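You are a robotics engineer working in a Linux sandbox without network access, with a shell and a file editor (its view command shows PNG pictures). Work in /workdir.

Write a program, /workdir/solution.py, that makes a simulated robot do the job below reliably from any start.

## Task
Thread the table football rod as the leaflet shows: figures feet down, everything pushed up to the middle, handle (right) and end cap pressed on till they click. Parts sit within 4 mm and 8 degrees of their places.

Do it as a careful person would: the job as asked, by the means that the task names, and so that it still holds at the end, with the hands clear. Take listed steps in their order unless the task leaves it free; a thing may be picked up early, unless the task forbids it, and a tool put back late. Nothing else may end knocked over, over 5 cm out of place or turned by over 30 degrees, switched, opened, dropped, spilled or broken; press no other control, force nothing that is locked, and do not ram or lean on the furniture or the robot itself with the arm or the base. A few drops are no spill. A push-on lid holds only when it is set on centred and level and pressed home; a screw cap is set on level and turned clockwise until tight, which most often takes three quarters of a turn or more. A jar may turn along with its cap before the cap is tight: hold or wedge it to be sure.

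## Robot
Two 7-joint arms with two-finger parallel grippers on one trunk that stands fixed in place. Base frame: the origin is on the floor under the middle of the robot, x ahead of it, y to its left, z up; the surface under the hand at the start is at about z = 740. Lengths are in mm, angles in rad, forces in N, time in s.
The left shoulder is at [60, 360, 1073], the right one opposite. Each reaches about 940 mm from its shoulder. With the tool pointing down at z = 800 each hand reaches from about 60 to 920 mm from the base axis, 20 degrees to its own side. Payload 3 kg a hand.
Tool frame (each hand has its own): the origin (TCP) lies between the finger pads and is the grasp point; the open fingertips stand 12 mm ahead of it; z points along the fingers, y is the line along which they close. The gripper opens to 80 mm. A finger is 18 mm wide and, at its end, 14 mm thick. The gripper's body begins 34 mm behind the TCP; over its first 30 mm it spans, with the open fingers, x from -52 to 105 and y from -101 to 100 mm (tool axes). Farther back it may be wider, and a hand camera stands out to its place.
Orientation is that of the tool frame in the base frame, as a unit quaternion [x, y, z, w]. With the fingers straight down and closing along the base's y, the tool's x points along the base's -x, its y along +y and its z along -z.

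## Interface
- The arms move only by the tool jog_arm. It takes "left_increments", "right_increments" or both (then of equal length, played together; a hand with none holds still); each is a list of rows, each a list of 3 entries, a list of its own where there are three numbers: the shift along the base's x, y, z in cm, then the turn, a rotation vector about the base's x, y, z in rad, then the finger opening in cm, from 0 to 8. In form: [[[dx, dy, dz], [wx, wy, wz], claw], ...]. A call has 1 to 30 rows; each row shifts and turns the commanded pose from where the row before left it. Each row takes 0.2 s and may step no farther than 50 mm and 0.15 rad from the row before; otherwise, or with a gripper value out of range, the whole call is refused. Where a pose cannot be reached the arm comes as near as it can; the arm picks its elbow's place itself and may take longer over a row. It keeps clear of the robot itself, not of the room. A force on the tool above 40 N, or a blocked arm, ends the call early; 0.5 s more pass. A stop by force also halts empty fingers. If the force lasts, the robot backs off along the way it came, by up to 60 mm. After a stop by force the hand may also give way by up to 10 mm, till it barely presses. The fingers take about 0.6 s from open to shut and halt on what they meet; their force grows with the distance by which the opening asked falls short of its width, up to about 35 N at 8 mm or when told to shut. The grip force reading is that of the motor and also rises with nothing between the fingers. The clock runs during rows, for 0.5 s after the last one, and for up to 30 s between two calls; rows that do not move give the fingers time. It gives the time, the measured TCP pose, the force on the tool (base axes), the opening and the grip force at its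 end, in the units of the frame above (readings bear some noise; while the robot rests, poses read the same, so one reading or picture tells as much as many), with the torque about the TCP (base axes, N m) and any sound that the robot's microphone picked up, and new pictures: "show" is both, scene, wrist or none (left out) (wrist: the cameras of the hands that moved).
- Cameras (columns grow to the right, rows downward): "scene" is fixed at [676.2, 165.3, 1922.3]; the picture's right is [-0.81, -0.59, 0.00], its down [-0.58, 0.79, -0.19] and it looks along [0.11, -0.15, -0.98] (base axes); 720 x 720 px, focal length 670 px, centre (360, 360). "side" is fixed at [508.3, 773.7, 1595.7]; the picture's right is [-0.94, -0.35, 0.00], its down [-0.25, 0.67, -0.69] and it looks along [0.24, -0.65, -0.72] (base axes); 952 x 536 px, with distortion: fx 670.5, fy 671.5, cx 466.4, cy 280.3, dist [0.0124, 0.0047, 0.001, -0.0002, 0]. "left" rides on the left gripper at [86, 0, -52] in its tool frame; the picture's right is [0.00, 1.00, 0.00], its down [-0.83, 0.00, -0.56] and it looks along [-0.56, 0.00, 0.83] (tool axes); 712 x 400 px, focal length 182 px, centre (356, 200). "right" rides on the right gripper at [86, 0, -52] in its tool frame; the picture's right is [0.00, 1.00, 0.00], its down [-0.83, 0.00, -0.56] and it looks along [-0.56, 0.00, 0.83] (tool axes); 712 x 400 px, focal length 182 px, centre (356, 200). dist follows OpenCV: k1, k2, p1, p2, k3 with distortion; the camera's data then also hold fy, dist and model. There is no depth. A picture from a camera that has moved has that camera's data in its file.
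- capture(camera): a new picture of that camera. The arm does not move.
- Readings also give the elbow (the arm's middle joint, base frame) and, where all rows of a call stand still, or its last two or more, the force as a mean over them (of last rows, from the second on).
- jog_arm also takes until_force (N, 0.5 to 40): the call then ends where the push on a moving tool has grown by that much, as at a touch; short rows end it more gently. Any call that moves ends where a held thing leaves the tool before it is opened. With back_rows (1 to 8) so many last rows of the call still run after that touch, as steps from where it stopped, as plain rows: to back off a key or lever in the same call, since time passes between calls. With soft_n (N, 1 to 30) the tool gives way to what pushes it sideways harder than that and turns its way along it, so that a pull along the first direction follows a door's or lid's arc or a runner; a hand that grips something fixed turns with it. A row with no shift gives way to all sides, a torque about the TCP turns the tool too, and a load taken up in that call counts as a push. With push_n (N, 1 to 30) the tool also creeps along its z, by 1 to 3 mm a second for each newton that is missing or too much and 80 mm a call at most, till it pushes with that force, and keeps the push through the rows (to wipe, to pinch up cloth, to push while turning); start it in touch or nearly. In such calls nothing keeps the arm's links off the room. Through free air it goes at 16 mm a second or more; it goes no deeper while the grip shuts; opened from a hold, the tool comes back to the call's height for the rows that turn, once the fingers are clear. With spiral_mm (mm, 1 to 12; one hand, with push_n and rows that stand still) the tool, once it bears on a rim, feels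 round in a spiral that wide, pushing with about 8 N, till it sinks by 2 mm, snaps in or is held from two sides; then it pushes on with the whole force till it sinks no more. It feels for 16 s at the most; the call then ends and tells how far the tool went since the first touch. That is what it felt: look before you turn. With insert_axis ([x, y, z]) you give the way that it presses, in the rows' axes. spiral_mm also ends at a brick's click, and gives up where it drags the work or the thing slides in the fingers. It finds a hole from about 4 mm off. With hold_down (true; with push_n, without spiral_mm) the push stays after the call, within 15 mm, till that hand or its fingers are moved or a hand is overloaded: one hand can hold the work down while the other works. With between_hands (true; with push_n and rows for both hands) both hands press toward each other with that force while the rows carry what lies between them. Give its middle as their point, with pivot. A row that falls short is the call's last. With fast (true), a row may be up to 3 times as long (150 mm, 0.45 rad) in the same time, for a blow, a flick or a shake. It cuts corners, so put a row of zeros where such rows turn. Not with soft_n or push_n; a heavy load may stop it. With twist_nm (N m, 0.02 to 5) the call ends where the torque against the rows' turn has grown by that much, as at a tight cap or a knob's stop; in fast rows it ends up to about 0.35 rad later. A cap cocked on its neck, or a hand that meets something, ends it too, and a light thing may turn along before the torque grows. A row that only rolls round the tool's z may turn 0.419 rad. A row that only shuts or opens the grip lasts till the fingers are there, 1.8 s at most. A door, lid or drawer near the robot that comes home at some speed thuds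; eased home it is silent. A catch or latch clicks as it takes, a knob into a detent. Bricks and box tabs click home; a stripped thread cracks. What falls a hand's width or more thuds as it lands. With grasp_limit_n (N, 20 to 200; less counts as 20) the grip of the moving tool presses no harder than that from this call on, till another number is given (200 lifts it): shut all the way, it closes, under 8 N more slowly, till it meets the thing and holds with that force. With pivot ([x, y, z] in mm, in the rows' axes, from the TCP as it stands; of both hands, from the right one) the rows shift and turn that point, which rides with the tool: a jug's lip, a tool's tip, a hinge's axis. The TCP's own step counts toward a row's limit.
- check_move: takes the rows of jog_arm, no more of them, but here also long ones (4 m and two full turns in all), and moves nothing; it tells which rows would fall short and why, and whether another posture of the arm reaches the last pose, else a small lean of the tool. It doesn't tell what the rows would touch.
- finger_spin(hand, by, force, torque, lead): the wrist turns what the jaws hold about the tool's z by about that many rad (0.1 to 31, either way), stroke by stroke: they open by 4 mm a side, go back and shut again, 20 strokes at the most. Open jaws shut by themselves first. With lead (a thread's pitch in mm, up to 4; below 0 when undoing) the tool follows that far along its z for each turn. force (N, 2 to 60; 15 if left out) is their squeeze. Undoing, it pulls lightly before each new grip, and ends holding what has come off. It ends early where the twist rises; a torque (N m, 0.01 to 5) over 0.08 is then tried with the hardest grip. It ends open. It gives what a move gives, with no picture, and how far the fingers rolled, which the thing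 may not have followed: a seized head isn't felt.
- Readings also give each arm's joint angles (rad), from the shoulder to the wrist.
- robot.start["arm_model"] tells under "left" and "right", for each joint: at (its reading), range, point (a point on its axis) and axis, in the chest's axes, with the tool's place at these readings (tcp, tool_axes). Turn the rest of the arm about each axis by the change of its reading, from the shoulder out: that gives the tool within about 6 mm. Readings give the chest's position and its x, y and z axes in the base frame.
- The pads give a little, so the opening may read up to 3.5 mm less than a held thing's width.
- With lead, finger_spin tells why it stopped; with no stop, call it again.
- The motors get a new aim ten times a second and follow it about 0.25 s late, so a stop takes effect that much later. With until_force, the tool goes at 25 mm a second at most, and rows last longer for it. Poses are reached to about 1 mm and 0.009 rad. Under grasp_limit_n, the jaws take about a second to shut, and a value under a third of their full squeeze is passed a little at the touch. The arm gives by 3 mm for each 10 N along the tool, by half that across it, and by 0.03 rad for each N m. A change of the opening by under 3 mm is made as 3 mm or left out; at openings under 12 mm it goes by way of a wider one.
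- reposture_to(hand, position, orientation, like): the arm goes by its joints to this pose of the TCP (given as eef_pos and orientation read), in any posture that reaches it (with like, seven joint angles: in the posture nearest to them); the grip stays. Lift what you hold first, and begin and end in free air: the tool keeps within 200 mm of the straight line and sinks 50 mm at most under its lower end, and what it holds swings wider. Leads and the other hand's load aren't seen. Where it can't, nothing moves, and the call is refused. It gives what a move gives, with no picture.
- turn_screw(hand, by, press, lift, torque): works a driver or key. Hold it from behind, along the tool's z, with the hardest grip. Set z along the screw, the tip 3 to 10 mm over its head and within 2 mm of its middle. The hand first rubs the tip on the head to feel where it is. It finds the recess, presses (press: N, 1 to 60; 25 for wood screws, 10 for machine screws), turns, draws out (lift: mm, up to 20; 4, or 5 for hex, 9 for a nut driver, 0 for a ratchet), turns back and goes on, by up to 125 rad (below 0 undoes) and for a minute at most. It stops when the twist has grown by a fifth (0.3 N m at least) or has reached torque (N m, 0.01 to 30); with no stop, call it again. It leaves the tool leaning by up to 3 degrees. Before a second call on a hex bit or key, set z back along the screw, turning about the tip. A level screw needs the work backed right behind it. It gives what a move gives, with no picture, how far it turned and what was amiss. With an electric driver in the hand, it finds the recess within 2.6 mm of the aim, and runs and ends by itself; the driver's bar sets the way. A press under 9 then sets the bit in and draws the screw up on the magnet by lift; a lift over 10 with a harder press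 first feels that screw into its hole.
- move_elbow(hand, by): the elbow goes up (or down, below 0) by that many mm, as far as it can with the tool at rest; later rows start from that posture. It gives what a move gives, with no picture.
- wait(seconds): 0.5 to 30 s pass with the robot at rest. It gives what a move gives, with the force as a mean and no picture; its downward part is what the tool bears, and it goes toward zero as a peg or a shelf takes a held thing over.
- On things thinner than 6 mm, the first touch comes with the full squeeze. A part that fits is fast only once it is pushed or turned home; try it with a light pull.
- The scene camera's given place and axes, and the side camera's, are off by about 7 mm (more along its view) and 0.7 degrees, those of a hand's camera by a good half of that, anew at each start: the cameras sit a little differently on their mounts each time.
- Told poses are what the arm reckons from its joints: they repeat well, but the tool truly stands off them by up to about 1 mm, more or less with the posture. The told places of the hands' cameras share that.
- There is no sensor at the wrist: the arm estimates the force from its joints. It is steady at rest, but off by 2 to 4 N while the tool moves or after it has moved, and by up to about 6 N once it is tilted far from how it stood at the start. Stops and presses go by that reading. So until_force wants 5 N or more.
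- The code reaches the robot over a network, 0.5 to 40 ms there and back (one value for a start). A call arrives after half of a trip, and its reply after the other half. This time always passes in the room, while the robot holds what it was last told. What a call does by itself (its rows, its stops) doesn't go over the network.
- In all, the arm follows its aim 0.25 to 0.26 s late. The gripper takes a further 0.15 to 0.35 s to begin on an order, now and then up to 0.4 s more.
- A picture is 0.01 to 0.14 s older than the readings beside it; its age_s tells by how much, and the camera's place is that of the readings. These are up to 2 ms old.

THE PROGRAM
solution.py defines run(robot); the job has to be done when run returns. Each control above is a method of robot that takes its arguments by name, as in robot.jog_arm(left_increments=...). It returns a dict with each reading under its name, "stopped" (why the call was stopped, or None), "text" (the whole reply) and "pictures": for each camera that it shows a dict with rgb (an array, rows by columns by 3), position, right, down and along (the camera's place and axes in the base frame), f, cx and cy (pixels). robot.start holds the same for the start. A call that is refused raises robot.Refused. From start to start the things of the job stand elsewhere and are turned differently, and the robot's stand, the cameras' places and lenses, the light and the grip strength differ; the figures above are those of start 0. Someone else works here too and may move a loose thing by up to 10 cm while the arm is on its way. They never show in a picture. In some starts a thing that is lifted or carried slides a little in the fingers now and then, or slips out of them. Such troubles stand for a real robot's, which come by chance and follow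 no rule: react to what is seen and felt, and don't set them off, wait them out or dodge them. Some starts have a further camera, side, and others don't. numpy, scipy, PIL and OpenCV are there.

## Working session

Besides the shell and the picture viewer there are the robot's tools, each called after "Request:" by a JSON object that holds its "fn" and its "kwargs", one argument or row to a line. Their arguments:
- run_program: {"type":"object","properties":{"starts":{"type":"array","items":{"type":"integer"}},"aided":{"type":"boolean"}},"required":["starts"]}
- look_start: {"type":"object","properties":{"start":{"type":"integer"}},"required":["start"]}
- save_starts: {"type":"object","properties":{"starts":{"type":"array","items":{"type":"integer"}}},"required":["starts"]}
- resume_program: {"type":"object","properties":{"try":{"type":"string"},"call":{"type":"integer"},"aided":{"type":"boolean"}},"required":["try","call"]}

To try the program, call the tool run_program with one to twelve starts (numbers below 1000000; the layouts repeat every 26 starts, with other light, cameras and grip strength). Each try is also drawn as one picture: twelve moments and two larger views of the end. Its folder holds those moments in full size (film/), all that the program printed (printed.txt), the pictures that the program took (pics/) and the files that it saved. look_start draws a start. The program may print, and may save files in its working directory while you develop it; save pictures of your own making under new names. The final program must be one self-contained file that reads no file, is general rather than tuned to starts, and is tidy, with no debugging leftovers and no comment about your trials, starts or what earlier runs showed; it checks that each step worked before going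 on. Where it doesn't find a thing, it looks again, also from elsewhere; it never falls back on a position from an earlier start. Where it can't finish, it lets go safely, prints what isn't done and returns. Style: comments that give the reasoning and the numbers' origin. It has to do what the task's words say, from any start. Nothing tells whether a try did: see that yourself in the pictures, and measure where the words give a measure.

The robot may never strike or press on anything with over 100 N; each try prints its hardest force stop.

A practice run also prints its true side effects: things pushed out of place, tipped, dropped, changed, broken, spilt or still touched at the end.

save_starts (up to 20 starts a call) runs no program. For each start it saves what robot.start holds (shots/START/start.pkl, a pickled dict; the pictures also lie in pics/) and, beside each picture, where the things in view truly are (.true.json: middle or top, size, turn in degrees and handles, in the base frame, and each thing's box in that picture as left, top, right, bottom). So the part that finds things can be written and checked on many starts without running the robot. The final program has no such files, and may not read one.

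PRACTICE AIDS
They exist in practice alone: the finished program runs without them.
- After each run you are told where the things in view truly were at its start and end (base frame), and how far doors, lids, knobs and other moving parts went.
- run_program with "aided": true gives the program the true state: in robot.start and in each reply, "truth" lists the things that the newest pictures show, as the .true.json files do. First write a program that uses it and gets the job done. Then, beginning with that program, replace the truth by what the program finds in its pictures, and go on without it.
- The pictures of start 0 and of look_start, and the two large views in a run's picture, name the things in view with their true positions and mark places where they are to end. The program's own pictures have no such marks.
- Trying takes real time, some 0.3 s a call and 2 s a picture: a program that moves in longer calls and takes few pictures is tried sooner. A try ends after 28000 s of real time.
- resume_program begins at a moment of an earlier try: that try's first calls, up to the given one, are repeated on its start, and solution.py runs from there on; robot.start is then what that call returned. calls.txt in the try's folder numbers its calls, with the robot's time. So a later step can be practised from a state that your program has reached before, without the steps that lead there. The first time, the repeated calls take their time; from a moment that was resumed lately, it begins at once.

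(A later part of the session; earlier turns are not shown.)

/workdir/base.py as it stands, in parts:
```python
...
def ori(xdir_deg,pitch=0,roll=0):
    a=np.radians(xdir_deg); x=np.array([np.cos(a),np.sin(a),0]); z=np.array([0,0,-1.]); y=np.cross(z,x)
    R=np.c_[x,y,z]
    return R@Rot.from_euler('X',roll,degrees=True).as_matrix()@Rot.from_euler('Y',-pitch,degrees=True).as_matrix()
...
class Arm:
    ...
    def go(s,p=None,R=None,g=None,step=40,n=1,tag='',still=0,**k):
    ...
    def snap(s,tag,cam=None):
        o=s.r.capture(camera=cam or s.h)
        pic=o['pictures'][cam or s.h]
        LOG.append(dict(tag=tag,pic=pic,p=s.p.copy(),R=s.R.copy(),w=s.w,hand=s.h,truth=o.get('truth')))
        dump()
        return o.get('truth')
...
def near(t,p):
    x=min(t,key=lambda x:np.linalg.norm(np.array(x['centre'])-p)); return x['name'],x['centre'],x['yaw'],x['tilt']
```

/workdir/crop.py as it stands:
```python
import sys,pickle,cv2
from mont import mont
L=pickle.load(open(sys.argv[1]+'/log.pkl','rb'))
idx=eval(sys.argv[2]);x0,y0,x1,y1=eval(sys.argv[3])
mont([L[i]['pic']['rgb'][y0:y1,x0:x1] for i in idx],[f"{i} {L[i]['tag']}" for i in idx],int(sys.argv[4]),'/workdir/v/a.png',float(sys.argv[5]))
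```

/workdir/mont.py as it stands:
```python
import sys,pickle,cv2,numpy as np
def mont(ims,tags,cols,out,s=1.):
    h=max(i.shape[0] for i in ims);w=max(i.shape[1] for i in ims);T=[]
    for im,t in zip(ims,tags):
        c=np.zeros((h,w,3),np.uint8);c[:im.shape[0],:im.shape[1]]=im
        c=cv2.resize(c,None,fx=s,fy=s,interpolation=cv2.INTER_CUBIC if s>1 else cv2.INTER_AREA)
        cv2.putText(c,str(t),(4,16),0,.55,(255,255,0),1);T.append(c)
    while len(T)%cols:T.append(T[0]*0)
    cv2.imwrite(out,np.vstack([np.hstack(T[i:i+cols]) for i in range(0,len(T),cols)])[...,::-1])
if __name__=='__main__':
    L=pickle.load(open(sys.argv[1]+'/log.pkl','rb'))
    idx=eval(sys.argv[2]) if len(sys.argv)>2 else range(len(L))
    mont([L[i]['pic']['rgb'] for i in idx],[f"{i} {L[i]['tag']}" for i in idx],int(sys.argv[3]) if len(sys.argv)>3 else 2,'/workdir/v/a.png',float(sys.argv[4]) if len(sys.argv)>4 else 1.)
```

Request:
{"fn": "run_program", "kwargs": {
  "starts": [3],
  "aided": true
}}

```text
start 3: the program ran to its end; ended at 151 s after 100 calls; force stops 0; side effects: rod right bumper is still touched; picture: runs/009_start3/film.png
truly, at the start (base frame, mm): football figure middle [691.0, 14.0, 800.0], turned -90.0 degrees; spacer tube middle [615.0, -31.0, 759.0], turned -90.0 degrees; football figure middle [691.0, -46.0, 800.0], turned -90.0 degrees; nylon washer middle [691.0, -101.0, 763.0], turned -90.0 degrees; buffer spring middle [615.0, -146.0, 758.0], turned -90.0 degrees; nylon washer middle [691.0, -148.0, 763.0], turned -90.0 degrees; rubber bumper middle [616.0, -214.0, 762.0], turned -90.0 degrees; rod bearing middle [616.0, -276.0, 765.0], turned -90.0 degrees; football figure middle [712.0, 134.0, 800.0], turned -85.0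 degrees; spacer tube middle [632.0, 172.0, 759.0], turned -85.0 degrees; football figure middle [707.0, 194.0, 800.0], turned -85.0 degrees; nylon washer middle [702.0, 249.0, 763.0], turned -85.0 degrees; buffer spring middle [622.0, 287.0, 758.0], turned -85.0 degrees; nylon washer middle [698.0, 295.0, 763.0], turned -85.0 degrees; rubber bumper middle [616.0, 354.0, 762.0], turned -85.0 degrees; rod bearing middle [610.0, 416.0, 765.0], turned -85.0 degrees
truly, at the end (base frame, mm): football figure middle [820.0, 10.0, 834.0], turned -90.0 degrees; spacer tube middle [820.0, -59.0, 854.0], turned -90.0 degrees; football figure middle [820.0, -129.0, 834.0], turned -90.0 degrees; nylon washer middle [820.0, -144.0, 854.0], turned -90.0 degrees; buffer spring middle [820.0, -166.0, 854.0], turned -90.0 degrees; nylon washer middle [820.0, -189.0, 854.0], turned -90.0 degrees; rubber bumper middle [820.0, -327.0, 855.0], turned -91.0 degrees; rod bearing middle [616.0, -276.0, 766.0], turned -90.0 degrees; football figure middle [712.0, 134.0, 800.0], turned -85.0 degrees; spacer tube middle [632.0, 172.0, 759.0], turned -85.0 degrees; football figure middle [707.0, 194.0, 800.0], turned -85.0 degrees; nylon washer middle [702.0, 249.0, 763.0], turned -85.0 degrees; buffer spring middle [622.0, 287.0, 758.0], turned -85.0 degrees; nylon washer middle [698.0, 295.0, 763.0], turned -85.0 degrees; rubber bumper middle [616.0, 354.0, 762.0], turned -85.0 degrees; rod bearing middle [610.0, 416.0, 765.0], turned -85.0 degrees
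-140.  859.] p=[ 819.8 -138.9  858.6] f=[ 1.1 -0.2 -0.5] tq=[  3.   9. -26.] w=25.4 gf=40.8 []
home -130 t=70.0 c=[ 820. -125.  859.] p=[ 820.3 -128.9  859.1] f=[-0.3 -7.6 -0.2] tq=[ 27.  -3. -14.] w=25.4 gf=40.3 []
('football figure', [819.0, -130.0, 835.0], -90.0, 3)
washer grip t=79.2 c=[ 691.3 -101.   766.5] p=[ 691.4 -100.5  766.7] f=[ 0.4 -0.7  1.3] tq=[ 35.   1. -14.] w=30.2 gf=40.7 []
('nylon washer', [691.0, -102.0, 947.0], -90.0, 0)
thread t=87.8 c=[ 820.  -302.5  858.2] p=[ 820.3 -301.9  858.6] f=[ 0.2 -1.4 -0.2] tq=[  2.  12. -11.] w=30.2 gf=40.7 []
slide t=89.9 c=[ 820.  -154.5  858.2] p=[ 819.9 -153.4  858.6] f=[ 0.7 -0.7 -0.6] tq=[  9.   2. -27.] w=30.2 gf=41.2 []
home -144.5 t=91.0 c=[ 820.  -139.5  858.2] p=[ 820.5 -143.1  858.5] f=[ 0.3 -8.  -0.6] tq=[ 13.  10. -14.] w=30.2 gf=41.4 []
('nylon washer', [820.0, -144.0, 854.0], -90.0, 2)
spring grip t=100.6 c=[ 615.4 -146.2  766.5] p=[ 615.6 -146.   767. ] f=[-0.2 -0.8  0.9] tq=[12.  8. -5.] w=20.2 gf=40.9 []
('buffer spring', [615.0, -146.0, 941.0], -90.0, 0)
thread t=109.2 c=[ 820.  -320.   863.5] p=[ 820.2 -319.5  863.7] f=[ 1.  -1.1 -1.3] tq=[ 12.  15. -15.] w=20.2 gf=40.5 []
slide t=111.4 c=[ 820.  -177.   863.5] p=[ 819.4 -176.1  863.4] f=[ 0.9 -0.5 -0.5] tq=[24. 25. -9.] w=20.2 gf=41.4 []
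home -167 t=112.9 c=[ 820.  -165.7  863.5] p=[ 820.4 -165.7  863.7] f=[-0.1 -2.1 -0.8] tq=[43.  0. -8.] w=20.2 gf=41.4 ['stopped in row 3 (right hand): the force on the tool changed by as much as ']
('buffer spring', [820.0, -166.0, 854.0], -90.0, 6)
washer grip t=121.8 c=[ 691.4 -148.   766.5] p=[ 690.9 -147.7  766.9] f=[ 1.2 -0.8  0.3] tq=[13.  5. -1.] w=30.2 gf=40.7 []
('nylon washer', [690.0, -148.0, 947.0], -90.0, 0)
thread t=130.2 c=[ 820.  -302.5  858.4] p=[ 819.7 -302.2  858.4] f=[ 3.7 -2.5 -0.3] tq=[20. 16. -3.] w=30.2 gf=41.0 []
slide t=131.9 c=[ 820.  -199.5  858.4] p=[ 819.8 -198.2  858.3] f=[ 3.7 -2.9  0. ] tq=[ 31.  10. -28.] w=30.2 gf=40.8 []
home -189.5 t=133.1 c=[ 820.  -184.5  858.4] p=[ 819.7 -188.3  858.4] f=[ 0.9 -9.6  0.1] tq=[23. 24. -5.] w=30.2 gf=40.9 []
('nylon washer', [820.0, -189.0, 854.0], -90.0, 8)
bumper grip t=142.4 c=[ 615.6 -216.2  766.5] p=[ 615.1 -215.9  767. ] f=[ 1.3 -0.4  0.7] tq=[  6.  26. -20.] w=24.4 gf=41.6 []
('rubber bumper', [614.0, -216.0, 945.0], -91.0, 0)
thread t=150.7 c=[ 820.  -326.6  859.5] p=[ 820.  -326.6  859.8] f=[ 0.  -1.7 -0.7] tq=[ 26.   9. -22.] w=27.6 gf=41.1 ['stopped in row 8 (right hand): the force on the tool changed by as much as ']
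```

```bash
cd /workdir; head -14 runs/009_start3/printed.txt | cut -c1-150; python3 crop.py runs/009_start3 '[2,3,6,7,8,9,11,12]' '276,130,436,380' 4 2.6
```

```text
fig grip t=9.4 c=[691.  14. 824.] p=[691.   14.  823.6] f=[ 0.8 -0.3  0.2] tq=[ 20.  19. -16.] w=25.4 gf=41.1 []
('football figure', [691.0, 13.0, 926.0], -90.0, 0)
thread t=19.7 c=[ 820.  -312.   858.6] p=[ 819.8 -311.8  858.4] f=[ 0.9 -2.2  0.3] tq=[ 23.  10. -21.] w=25.4 gf=40.9 []
slide t=22.2 c=[ 820.  -120.   858.6] p=[ 819.9 -120.1  858.7] f=[ 0.3 -2.1 -1.6] tq=[ 31.  -7. -13.] w=25.4 gf=41.4 []
('football figure', [821.0, -120.0, 835.0], -90.0, 2)
tube grip t=33.0 c=[615.    3.8 766.5] p=[615.2   3.2 767.1] f=[-0.1  0.   0.6] tq=[0. 2. 2.] w=20.5 gf=41.1 []
('spacer tube', [614.0, -32.0, 942.0], -90.0, 0)
thread t=42.5 c=[ 817.1 -323.   863.1] p=[ 817.3 -323.5  863.4] f=[ 1.1 -0.3 -1.1] tq=[ 13.   3. -16.] w=20.5 gf=40.9 []
slide t=45.2 c=[ 817.1 -120.   863.1] p=[ 816.7 -119.6  863.1] f=[-1.2 -0.6 -2. ] tq=[ 36. -11. -24.] w=20.5 gf=41.1 []
home -25 t=50.0 c=[817.1 -24.7 863.1] p=[817.8 -24.7 862.9] f=[ 0.2 -1.4 -0.3] tq=[ 10.   0. -12.] w=20.5 gf=40.9 ['stopped in row 20 (right hand): th
('spacer tube', [820.0, -60.0, 854.0], -90.0, 17)
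fig grip t=58.3 c=[691.1 -46.  824. ] p=[691.1 -45.9 824. ] f=[ 0.9 -0.8  0.7] tq=[ 24.  11. -16.] w=25.4 gf=41.4 []
('football figure', [691.0, -46.0, 926.0], -90.0, 0)
thread t=66.5 c=[ 820. -312.  859.] p=[ 820.2 -311.1  859. ] f=[ 1.3 -1.2 -1.2] tq=[ 23.  11. -18.] w=25.4 gf=41.6 []
```

View /workdir/v/a.png

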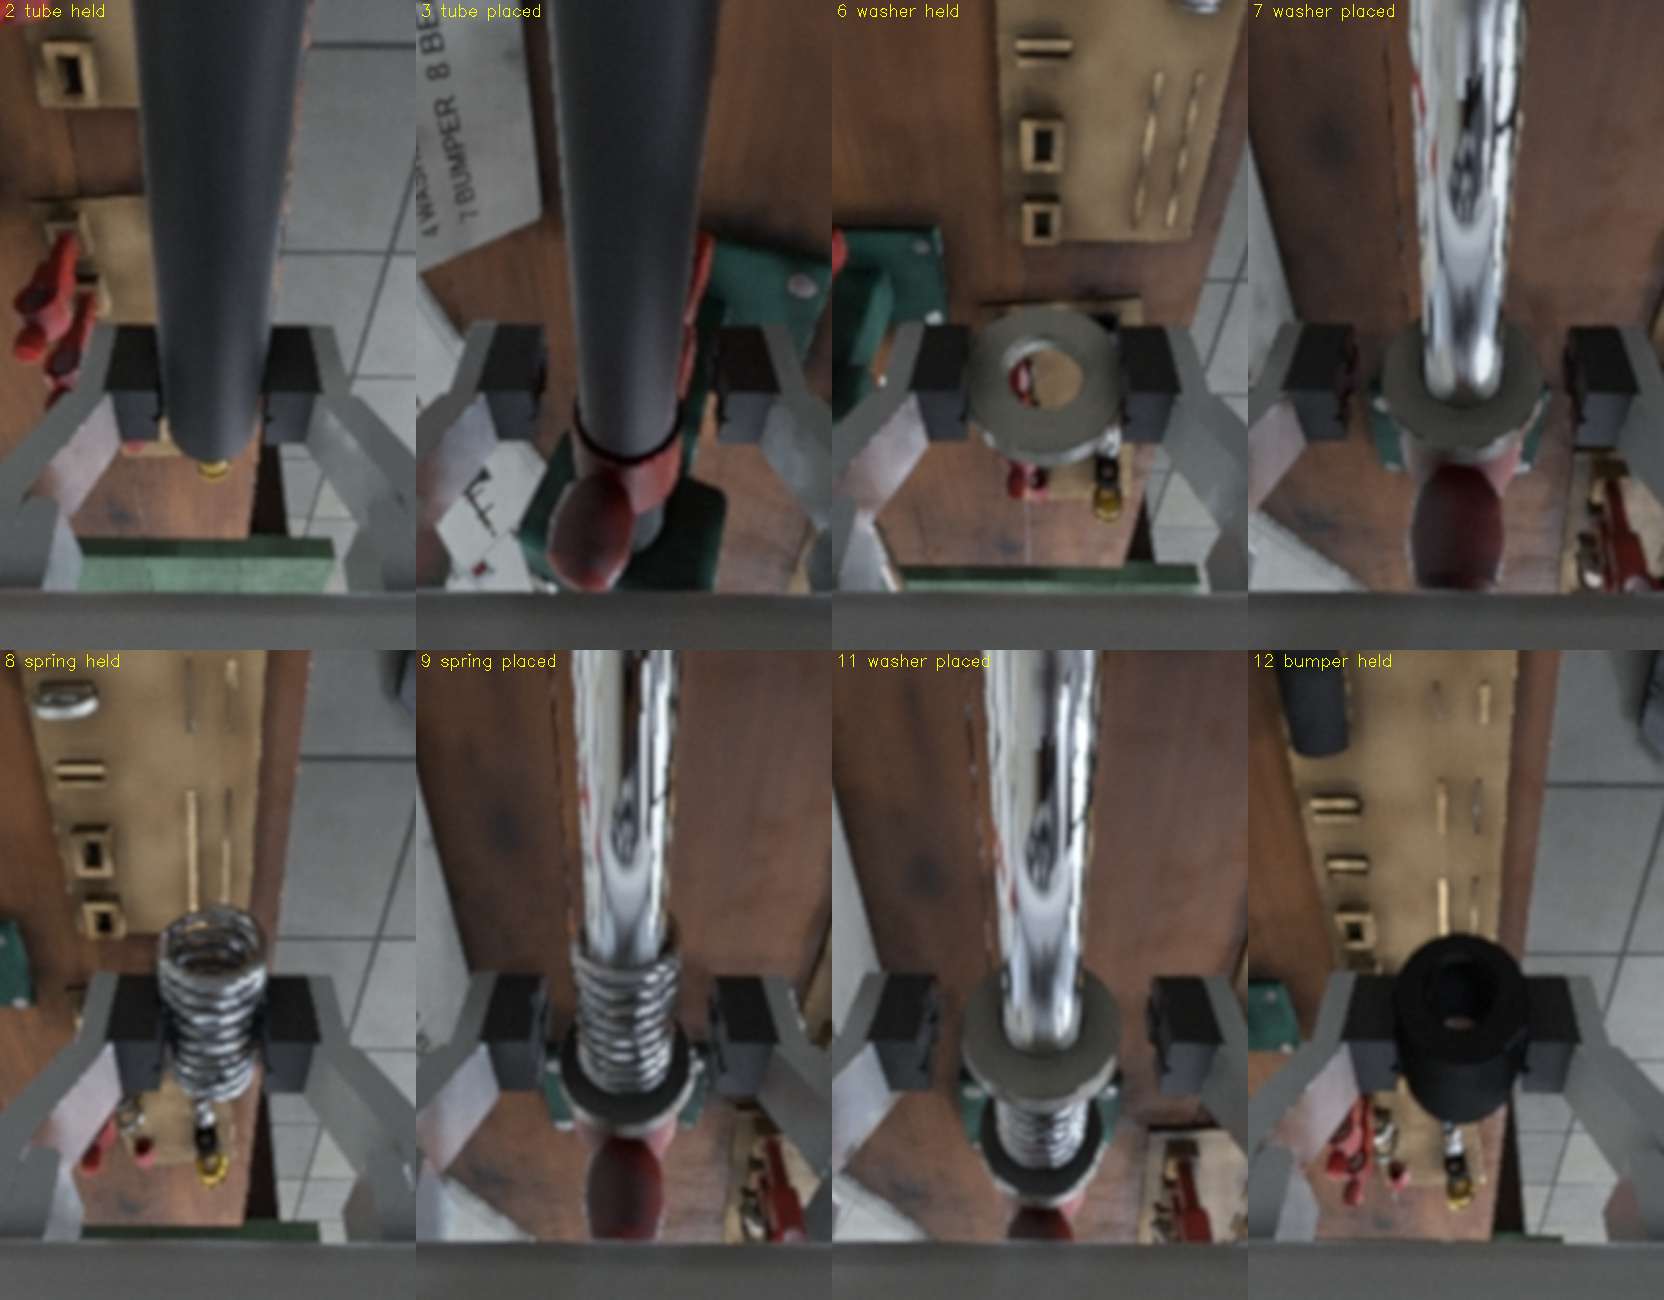

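```bash
cd /workdir; tail -14 runs/009_start3/calls.txt; cat > e6.py <<'E'
def run(robot):
    a=Arm(robot,'right')
    o=np.array([691.1,14,0]);ax=np.array([0.002,-1,0]);n=np.array([1,0.002,0]);yaw=-90
    parts=[('bumper',230,-76,762.5,13,22,29),('bearing',302,-76,765.5,27,30,35),('handle',260,0,764.5,53,108,33)]
    y=-192
    for i,(name,s,nn,z,lead,L,D) in enumerate(parts):
        c=o+s*ax+nn*n;up=4 if name=='fig' else 766.5-z
        a.go(c+[0,0,920],ori(yaw),g=D+16)
        a.go(c+[0,0,z+up+30],step=30); a.go(c+[0,0,z+up],step=10,until_force=8,still=1)
        a.go(g=27 if name=='bumper' else 0,n=3,tag=name+' grip'); up=a.p[2]-z
        a.go(c+[0,0,z+up+20],step=10); a.go(c+[0,0,950],tag='up'); tr=a.snap(name+' held'); print(near(tr,a.p))
        R=ori(-90,0,20 if name=='tube' else 0);off=-R[:,2]*up
        a.go(np.array([790,-335-lead,950]),R); a.go(np.array([820,-335-lead,855])+off,step=25,still=2,tag='pre')
        o_=a.go(np.array([820,-300-lead,855])+off,step=4,until_force=15,tag='thread')
        if o_['stopped']: a.snap('stuck');return
        if name=='handle':
            a.snap('h on')
            for k in range(7):
                o_=a.go(a.c+[0,8,0],step=2,until_force=25,tag='press',still=2)
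                if o_['stopped']: break
            a.snap('h pressed')
            break
        end=y-lead
        a.go(np.array([820,min(end-10,-120),855])+off,step=5,until_force=15,tag='slide')
        a.go(np.array([820,end+5,855])+off,step=5,until_force=8,tag=f'home {end}')
        y-=L
        a.go(g=D+14,n=3); tr=a.snap(name+' placed'); print(near(tr,a.p))
        a.go(a.c-R[:,2]*70)
E
cat base.py e6.py > solution.py
```

```text
87 133.1 s jog_arm
88 134.8 s jog_arm
89 134.8 s capture
90 135.7 s jog_arm
91 137.4 s jog_arm
92 139.0 s jog_arm
93 140.9 s jog_arm
94 142.4 s jog_arm
95 143.5 s jog_arm
96 145.0 s jog_arm
97 145.1 s capture
98 146.8 s jog_arm
99 148.5 s jog_arm
100 150.7 s jog_arm
```

Request:
{"fn": "resume_program", "kwargs": {
  "try": "runs/009_start3",
  "call": 90,
  "aided": true
}}

```text
start 3: the program ran to its end; ended at 212 s after 49 calls; force stops 0; side effects: rod grip is still touched; picture: runs/010_start3/film.png
truly, at the start (base frame, mm): football figure middle [691.0, 14.0, 800.0], turned -90.0 degrees; spacer tube middle [615.0, -31.0, 759.0], turned -90.0 degrees; football figure middle [691.0, -46.0, 800.0], turned -90.0 degrees; nylon washer middle [691.0, -101.0, 763.0], turned -90.0 degrees; buffer spring middle [615.0, -146.0, 758.0], turned -90.0 degrees; nylon washer middle [691.0, -148.0, 763.0], turned -90.0 degrees; rubber bumper middle [616.0, -214.0, 762.0], turned -90.0 degrees; rod bearing middle [616.0, -276.0, 765.0], turned -90.0 degrees; football figure middle [712.0, 134.0, 800.0], turned -85.0 degrees; spacer tube middle [632.0, 172.0, 759.0], turned -85.0 degrees; football figure middle [707.0, 194.0, 800.0], turned -85.0 degrees; nylon washer middle [702.0, 249.0, 763.0], turned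 -85.0 degrees; buffer spring middle [622.0, 287.0, 758.0], turned -85.0 degrees; nylon washer middle [698.0, 295.0, 763.0], turned -85.0 degrees; rubber bumper middle [616.0, 354.0, 762.0], turned -85.0 degrees; rod bearing middle [610.0, 416.0, 765.0], turned -85.0 degrees
truly, at the end (base frame, mm): football figure middle [820.0, 10.0, 834.0], turned -90.0 degrees; spacer tube middle [820.0, -60.0, 854.0], turned -90.0 degrees; football figure middle [820.0, -129.0, 834.0], turned -90.0 degrees; nylon washer middle [820.0, -144.0, 854.0], turned -90.0 degrees; buffer spring middle [820.0, -166.0, 854.0], turned -90.0 degrees; nylon washer middle [820.0, -189.0, 854.0], turned -90.0 degrees; rubber bumper middle [820.0, -202.0, 854.0], turned -90.0 degrees; rod bearing middle [820.0, -228.0, 854.0], turned -90.0 degrees; football figure middle [712.0, 134.0, 800.0], turned -85.0 degrees; spacer tube middle [632.0, 172.0, 759.0], turned -85.0 degrees; football figure middle [707.0, 194.0, 800.0], turned -85.0 degrees; nylon washer middle [702.0, 249.0, 763.0], turned -85.0 degrees; buffer spring middle [622.0, 287.0, 758.0], turned -85.0 degrees; nylon washer middle [698.0, 295.0, 763.0], turned -85.0 degrees; rubber bumper middle [616.0, 354.0, 762.0], turned -85.0 degrees; rod bearing middle [610.0, 416.0, 765.0], turned -85.0 degrees
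860.8] f=[ 0.3 -1.3 -1.1] tq=[  8.  12. -33.] w=28.9 gf=9.3 []
home -205 t=158.7 c=[ 820.  -200.   860.2] p=[ 820.4 -203.4  860.9] f=[ 1.2 -6.8  0. ] tq=[ 15.  23. -15.] w=28.9 gf=8.2 []
('rubber bumper', [820.0, -202.0, 855.0], -90.0, 1)
bearing grip t=169.8 c=[ 615.7 -288.2  766.5] p=[ 616.5 -288.9  767.2] f=[ 0.9 -1.3 -0.2] tq=[30. 15. -6.] w=34.1 gf=40.1 []
up t=172.4 c=[ 615.7 -288.2  950. ] p=[ 616.2 -288.7  949.9] f=[ 0.4 -0.9 -1.2] tq=[ 11.  14. -23.] w=34.1 gf=40.9 []
('rod bearing', [616.0, -276.0, 948.0], -89.0, 0)
pre t=175.7 c=[ 820.  -362.   856.7] p=[ 820.8 -362.2  857.5] f=[ 0.6 -0.4 -0.6] tq=[ 13.  12. -10.] w=34.1 gf=40.6 []
thread t=178.0 c=[ 820.  -327.   856.7] p=[ 821.1 -327.6  857. ] f=[-1.4 -2.4 -1.2] tq=[ 25.   5. -16.] w=34.1 gf=41.0 []
slide t=181.7 c=[ 820.  -251.   856.7] p=[ 820.3 -250.5  857.2] f=[ 0.4 -1.4 -2.4] tq=[ 18.  19. -16.] w=34.1 gf=40.3 []
home -241 t=183.2 c=[ 820.  -241.   856.7] p=[ 820.4 -241.   857.1] f=[ 0.9 -2.3 -0.9] tq=[ 12.   8. -33.] w=34.1 gf=40.7 ['stopped in row 3 (right hand): the force on the tool changed by as much as ']
('rod bearing', [820.0, -228.0, 854.0], -90.0, 1)
handle grip t=191.7 c=[ 691.6 -246.   766.5] p=[ 692.6 -245.7  767.5] f=[ 1.9 -0.1 -0.1] tq=[ 17.  19. -11.] w=30.6 gf=41.5 []
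up t=194.3 c=[ 691.6 -246.   950. ] p=[ 692.3 -245.9  950.5] f=[ 0.7 -0.4 -2.3] tq=[ 4. 14. -6.] w=30.6 gf=41.0 []
('rod bearing', [820.0, -228.0, 854.0], -90.0, 1)
pre t=197.8 c=[ 820. -388.  858.] p=[ 820.7 -387.4  858.7] f=[ 0.9 -0.9 -1.1] tq=[17. 12. -7.] w=30.6 gf=40.4 []
thread t=200.1 c=[ 820. -353.  858.] p=[ 820.5 -353.9  861.2] f=[-1.9 -5.5  3.3] tq=[55.  1. -7.] w=30.6 gf=40.5 []
press t=201.8 c=[ 820. -345.  858.] p=[ 820.7 -345.4  861.1] f=[-0.9 -3.6  3.2] tq=[26. 13. -5.] w=30.6 gf=40.6 []
press t=203.5 c=[ 820. -337.  858.] p=[ 820.6 -338.4  861.4] f=[-3.7 -6.3  3.1] tq=[17. 11.  5.] w=30.6 gf=39.9 []
press t=205.2 c=[ 820. -329.  858.] p=[ 820.6 -330.3  861.4] f=[-1.6 -4.   3.3] tq=[25. -1. -3.] w=30.6 gf=40.8 []
press t=207.0 c=[ 820. -321.  858.] p=[ 820.6 -322.4  861.7] f=[-4.7 -5.9  5.5] tq=[ 26.  14. -24.] w=30.6 gf=40.5 []
press t=208.7 c=[ 820. -313.  858.] p=[ 820.4 -314.   861.6] f=[-2.3 -5.4  4.9] tq=[ 20.   3. -25.] w=30.6 gf=40.9 []
press t=210.4 c=[ 820. -305.  858.] p=[ 820.3 -313.4  861.7] f=[ -4.1 -16.    5.9] tq=[ 14.   4. -23.] w=30.6 gf=40.8 []
press t=212.1 c=[ 820. -297.  858.] p=[ 820.3 -312.3  862.1] f=[ -7.8 -27.9   7.2] tq=[23. 13. 10.] w=30.6 gf=40.4 ['heard: snap']
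```

```bash
cd /workdir; head -7 runs/010_start3/printed.txt | cut -c1-150; python3 crop.py runs/010_start3 '[0,2,3,4,5,6]' '266,90,446,380' 6 1.7; cp v/a.png v/b.png; ls runs/010_start3/film
```

```text
bumper grip t=144.0 c=[ 615.7 -216.   767.7] p=[ 615.7 -216.   767.7] f=[ 1.5  0.6 -0.2] tq=[  5.  17. -14.] w=26.7 gf=37.9 ['stopped in row 3 (right 
up t=146.6 c=[ 615.6 -216.2  950. ] p=[ 615.3 -216.8  950.1] f=[ 0.3  0.  -1.6] tq=[ 21.  16. -21.] w=25.0 gf=32.1 []
('rubber bumper', [615.0, -215.0, 945.0], -90.0, 1)
pre t=150.1 c=[ 820.  -348.   860.2] p=[ 820.1 -348.4  860.8] f=[ 0.1 -0.5 -1.5] tq=[  6.   3. -11.] w=25.0 gf=31.6 []
thread t=153.1 c=[ 820.  -313.   860.2] p=[ 820.1 -312.8  860.8] f=[ 0.8 -0.1 -0.1] tq=[ 11.   7. -15.] w=28.7 gf=8.7 []
slide t=157.6 c=[ 820.  -215.   860.2] p=[ 820.5 -214.8  860.8] f=[ 0.3 -1.3 -1.1] tq=[  8.  12. -33.] w=28.9 gf=9.3 []
home -205 t=158.7 c=[ 820.  -200.   860.2] p=[ 820.4 -203.4  860.9] f=[ 1.2 -6.8  0. ] tq=[ 15.  23. -15.] w=28.9 gf=8.2 []
00_0s.png
01_17s.png
02_34s.png
03_45s.png
04_62s.png
05_80s.png
06_97s.png
07_115s.png
08_138s.png
09_158s.png
10_185s.png
11_212s.png
```

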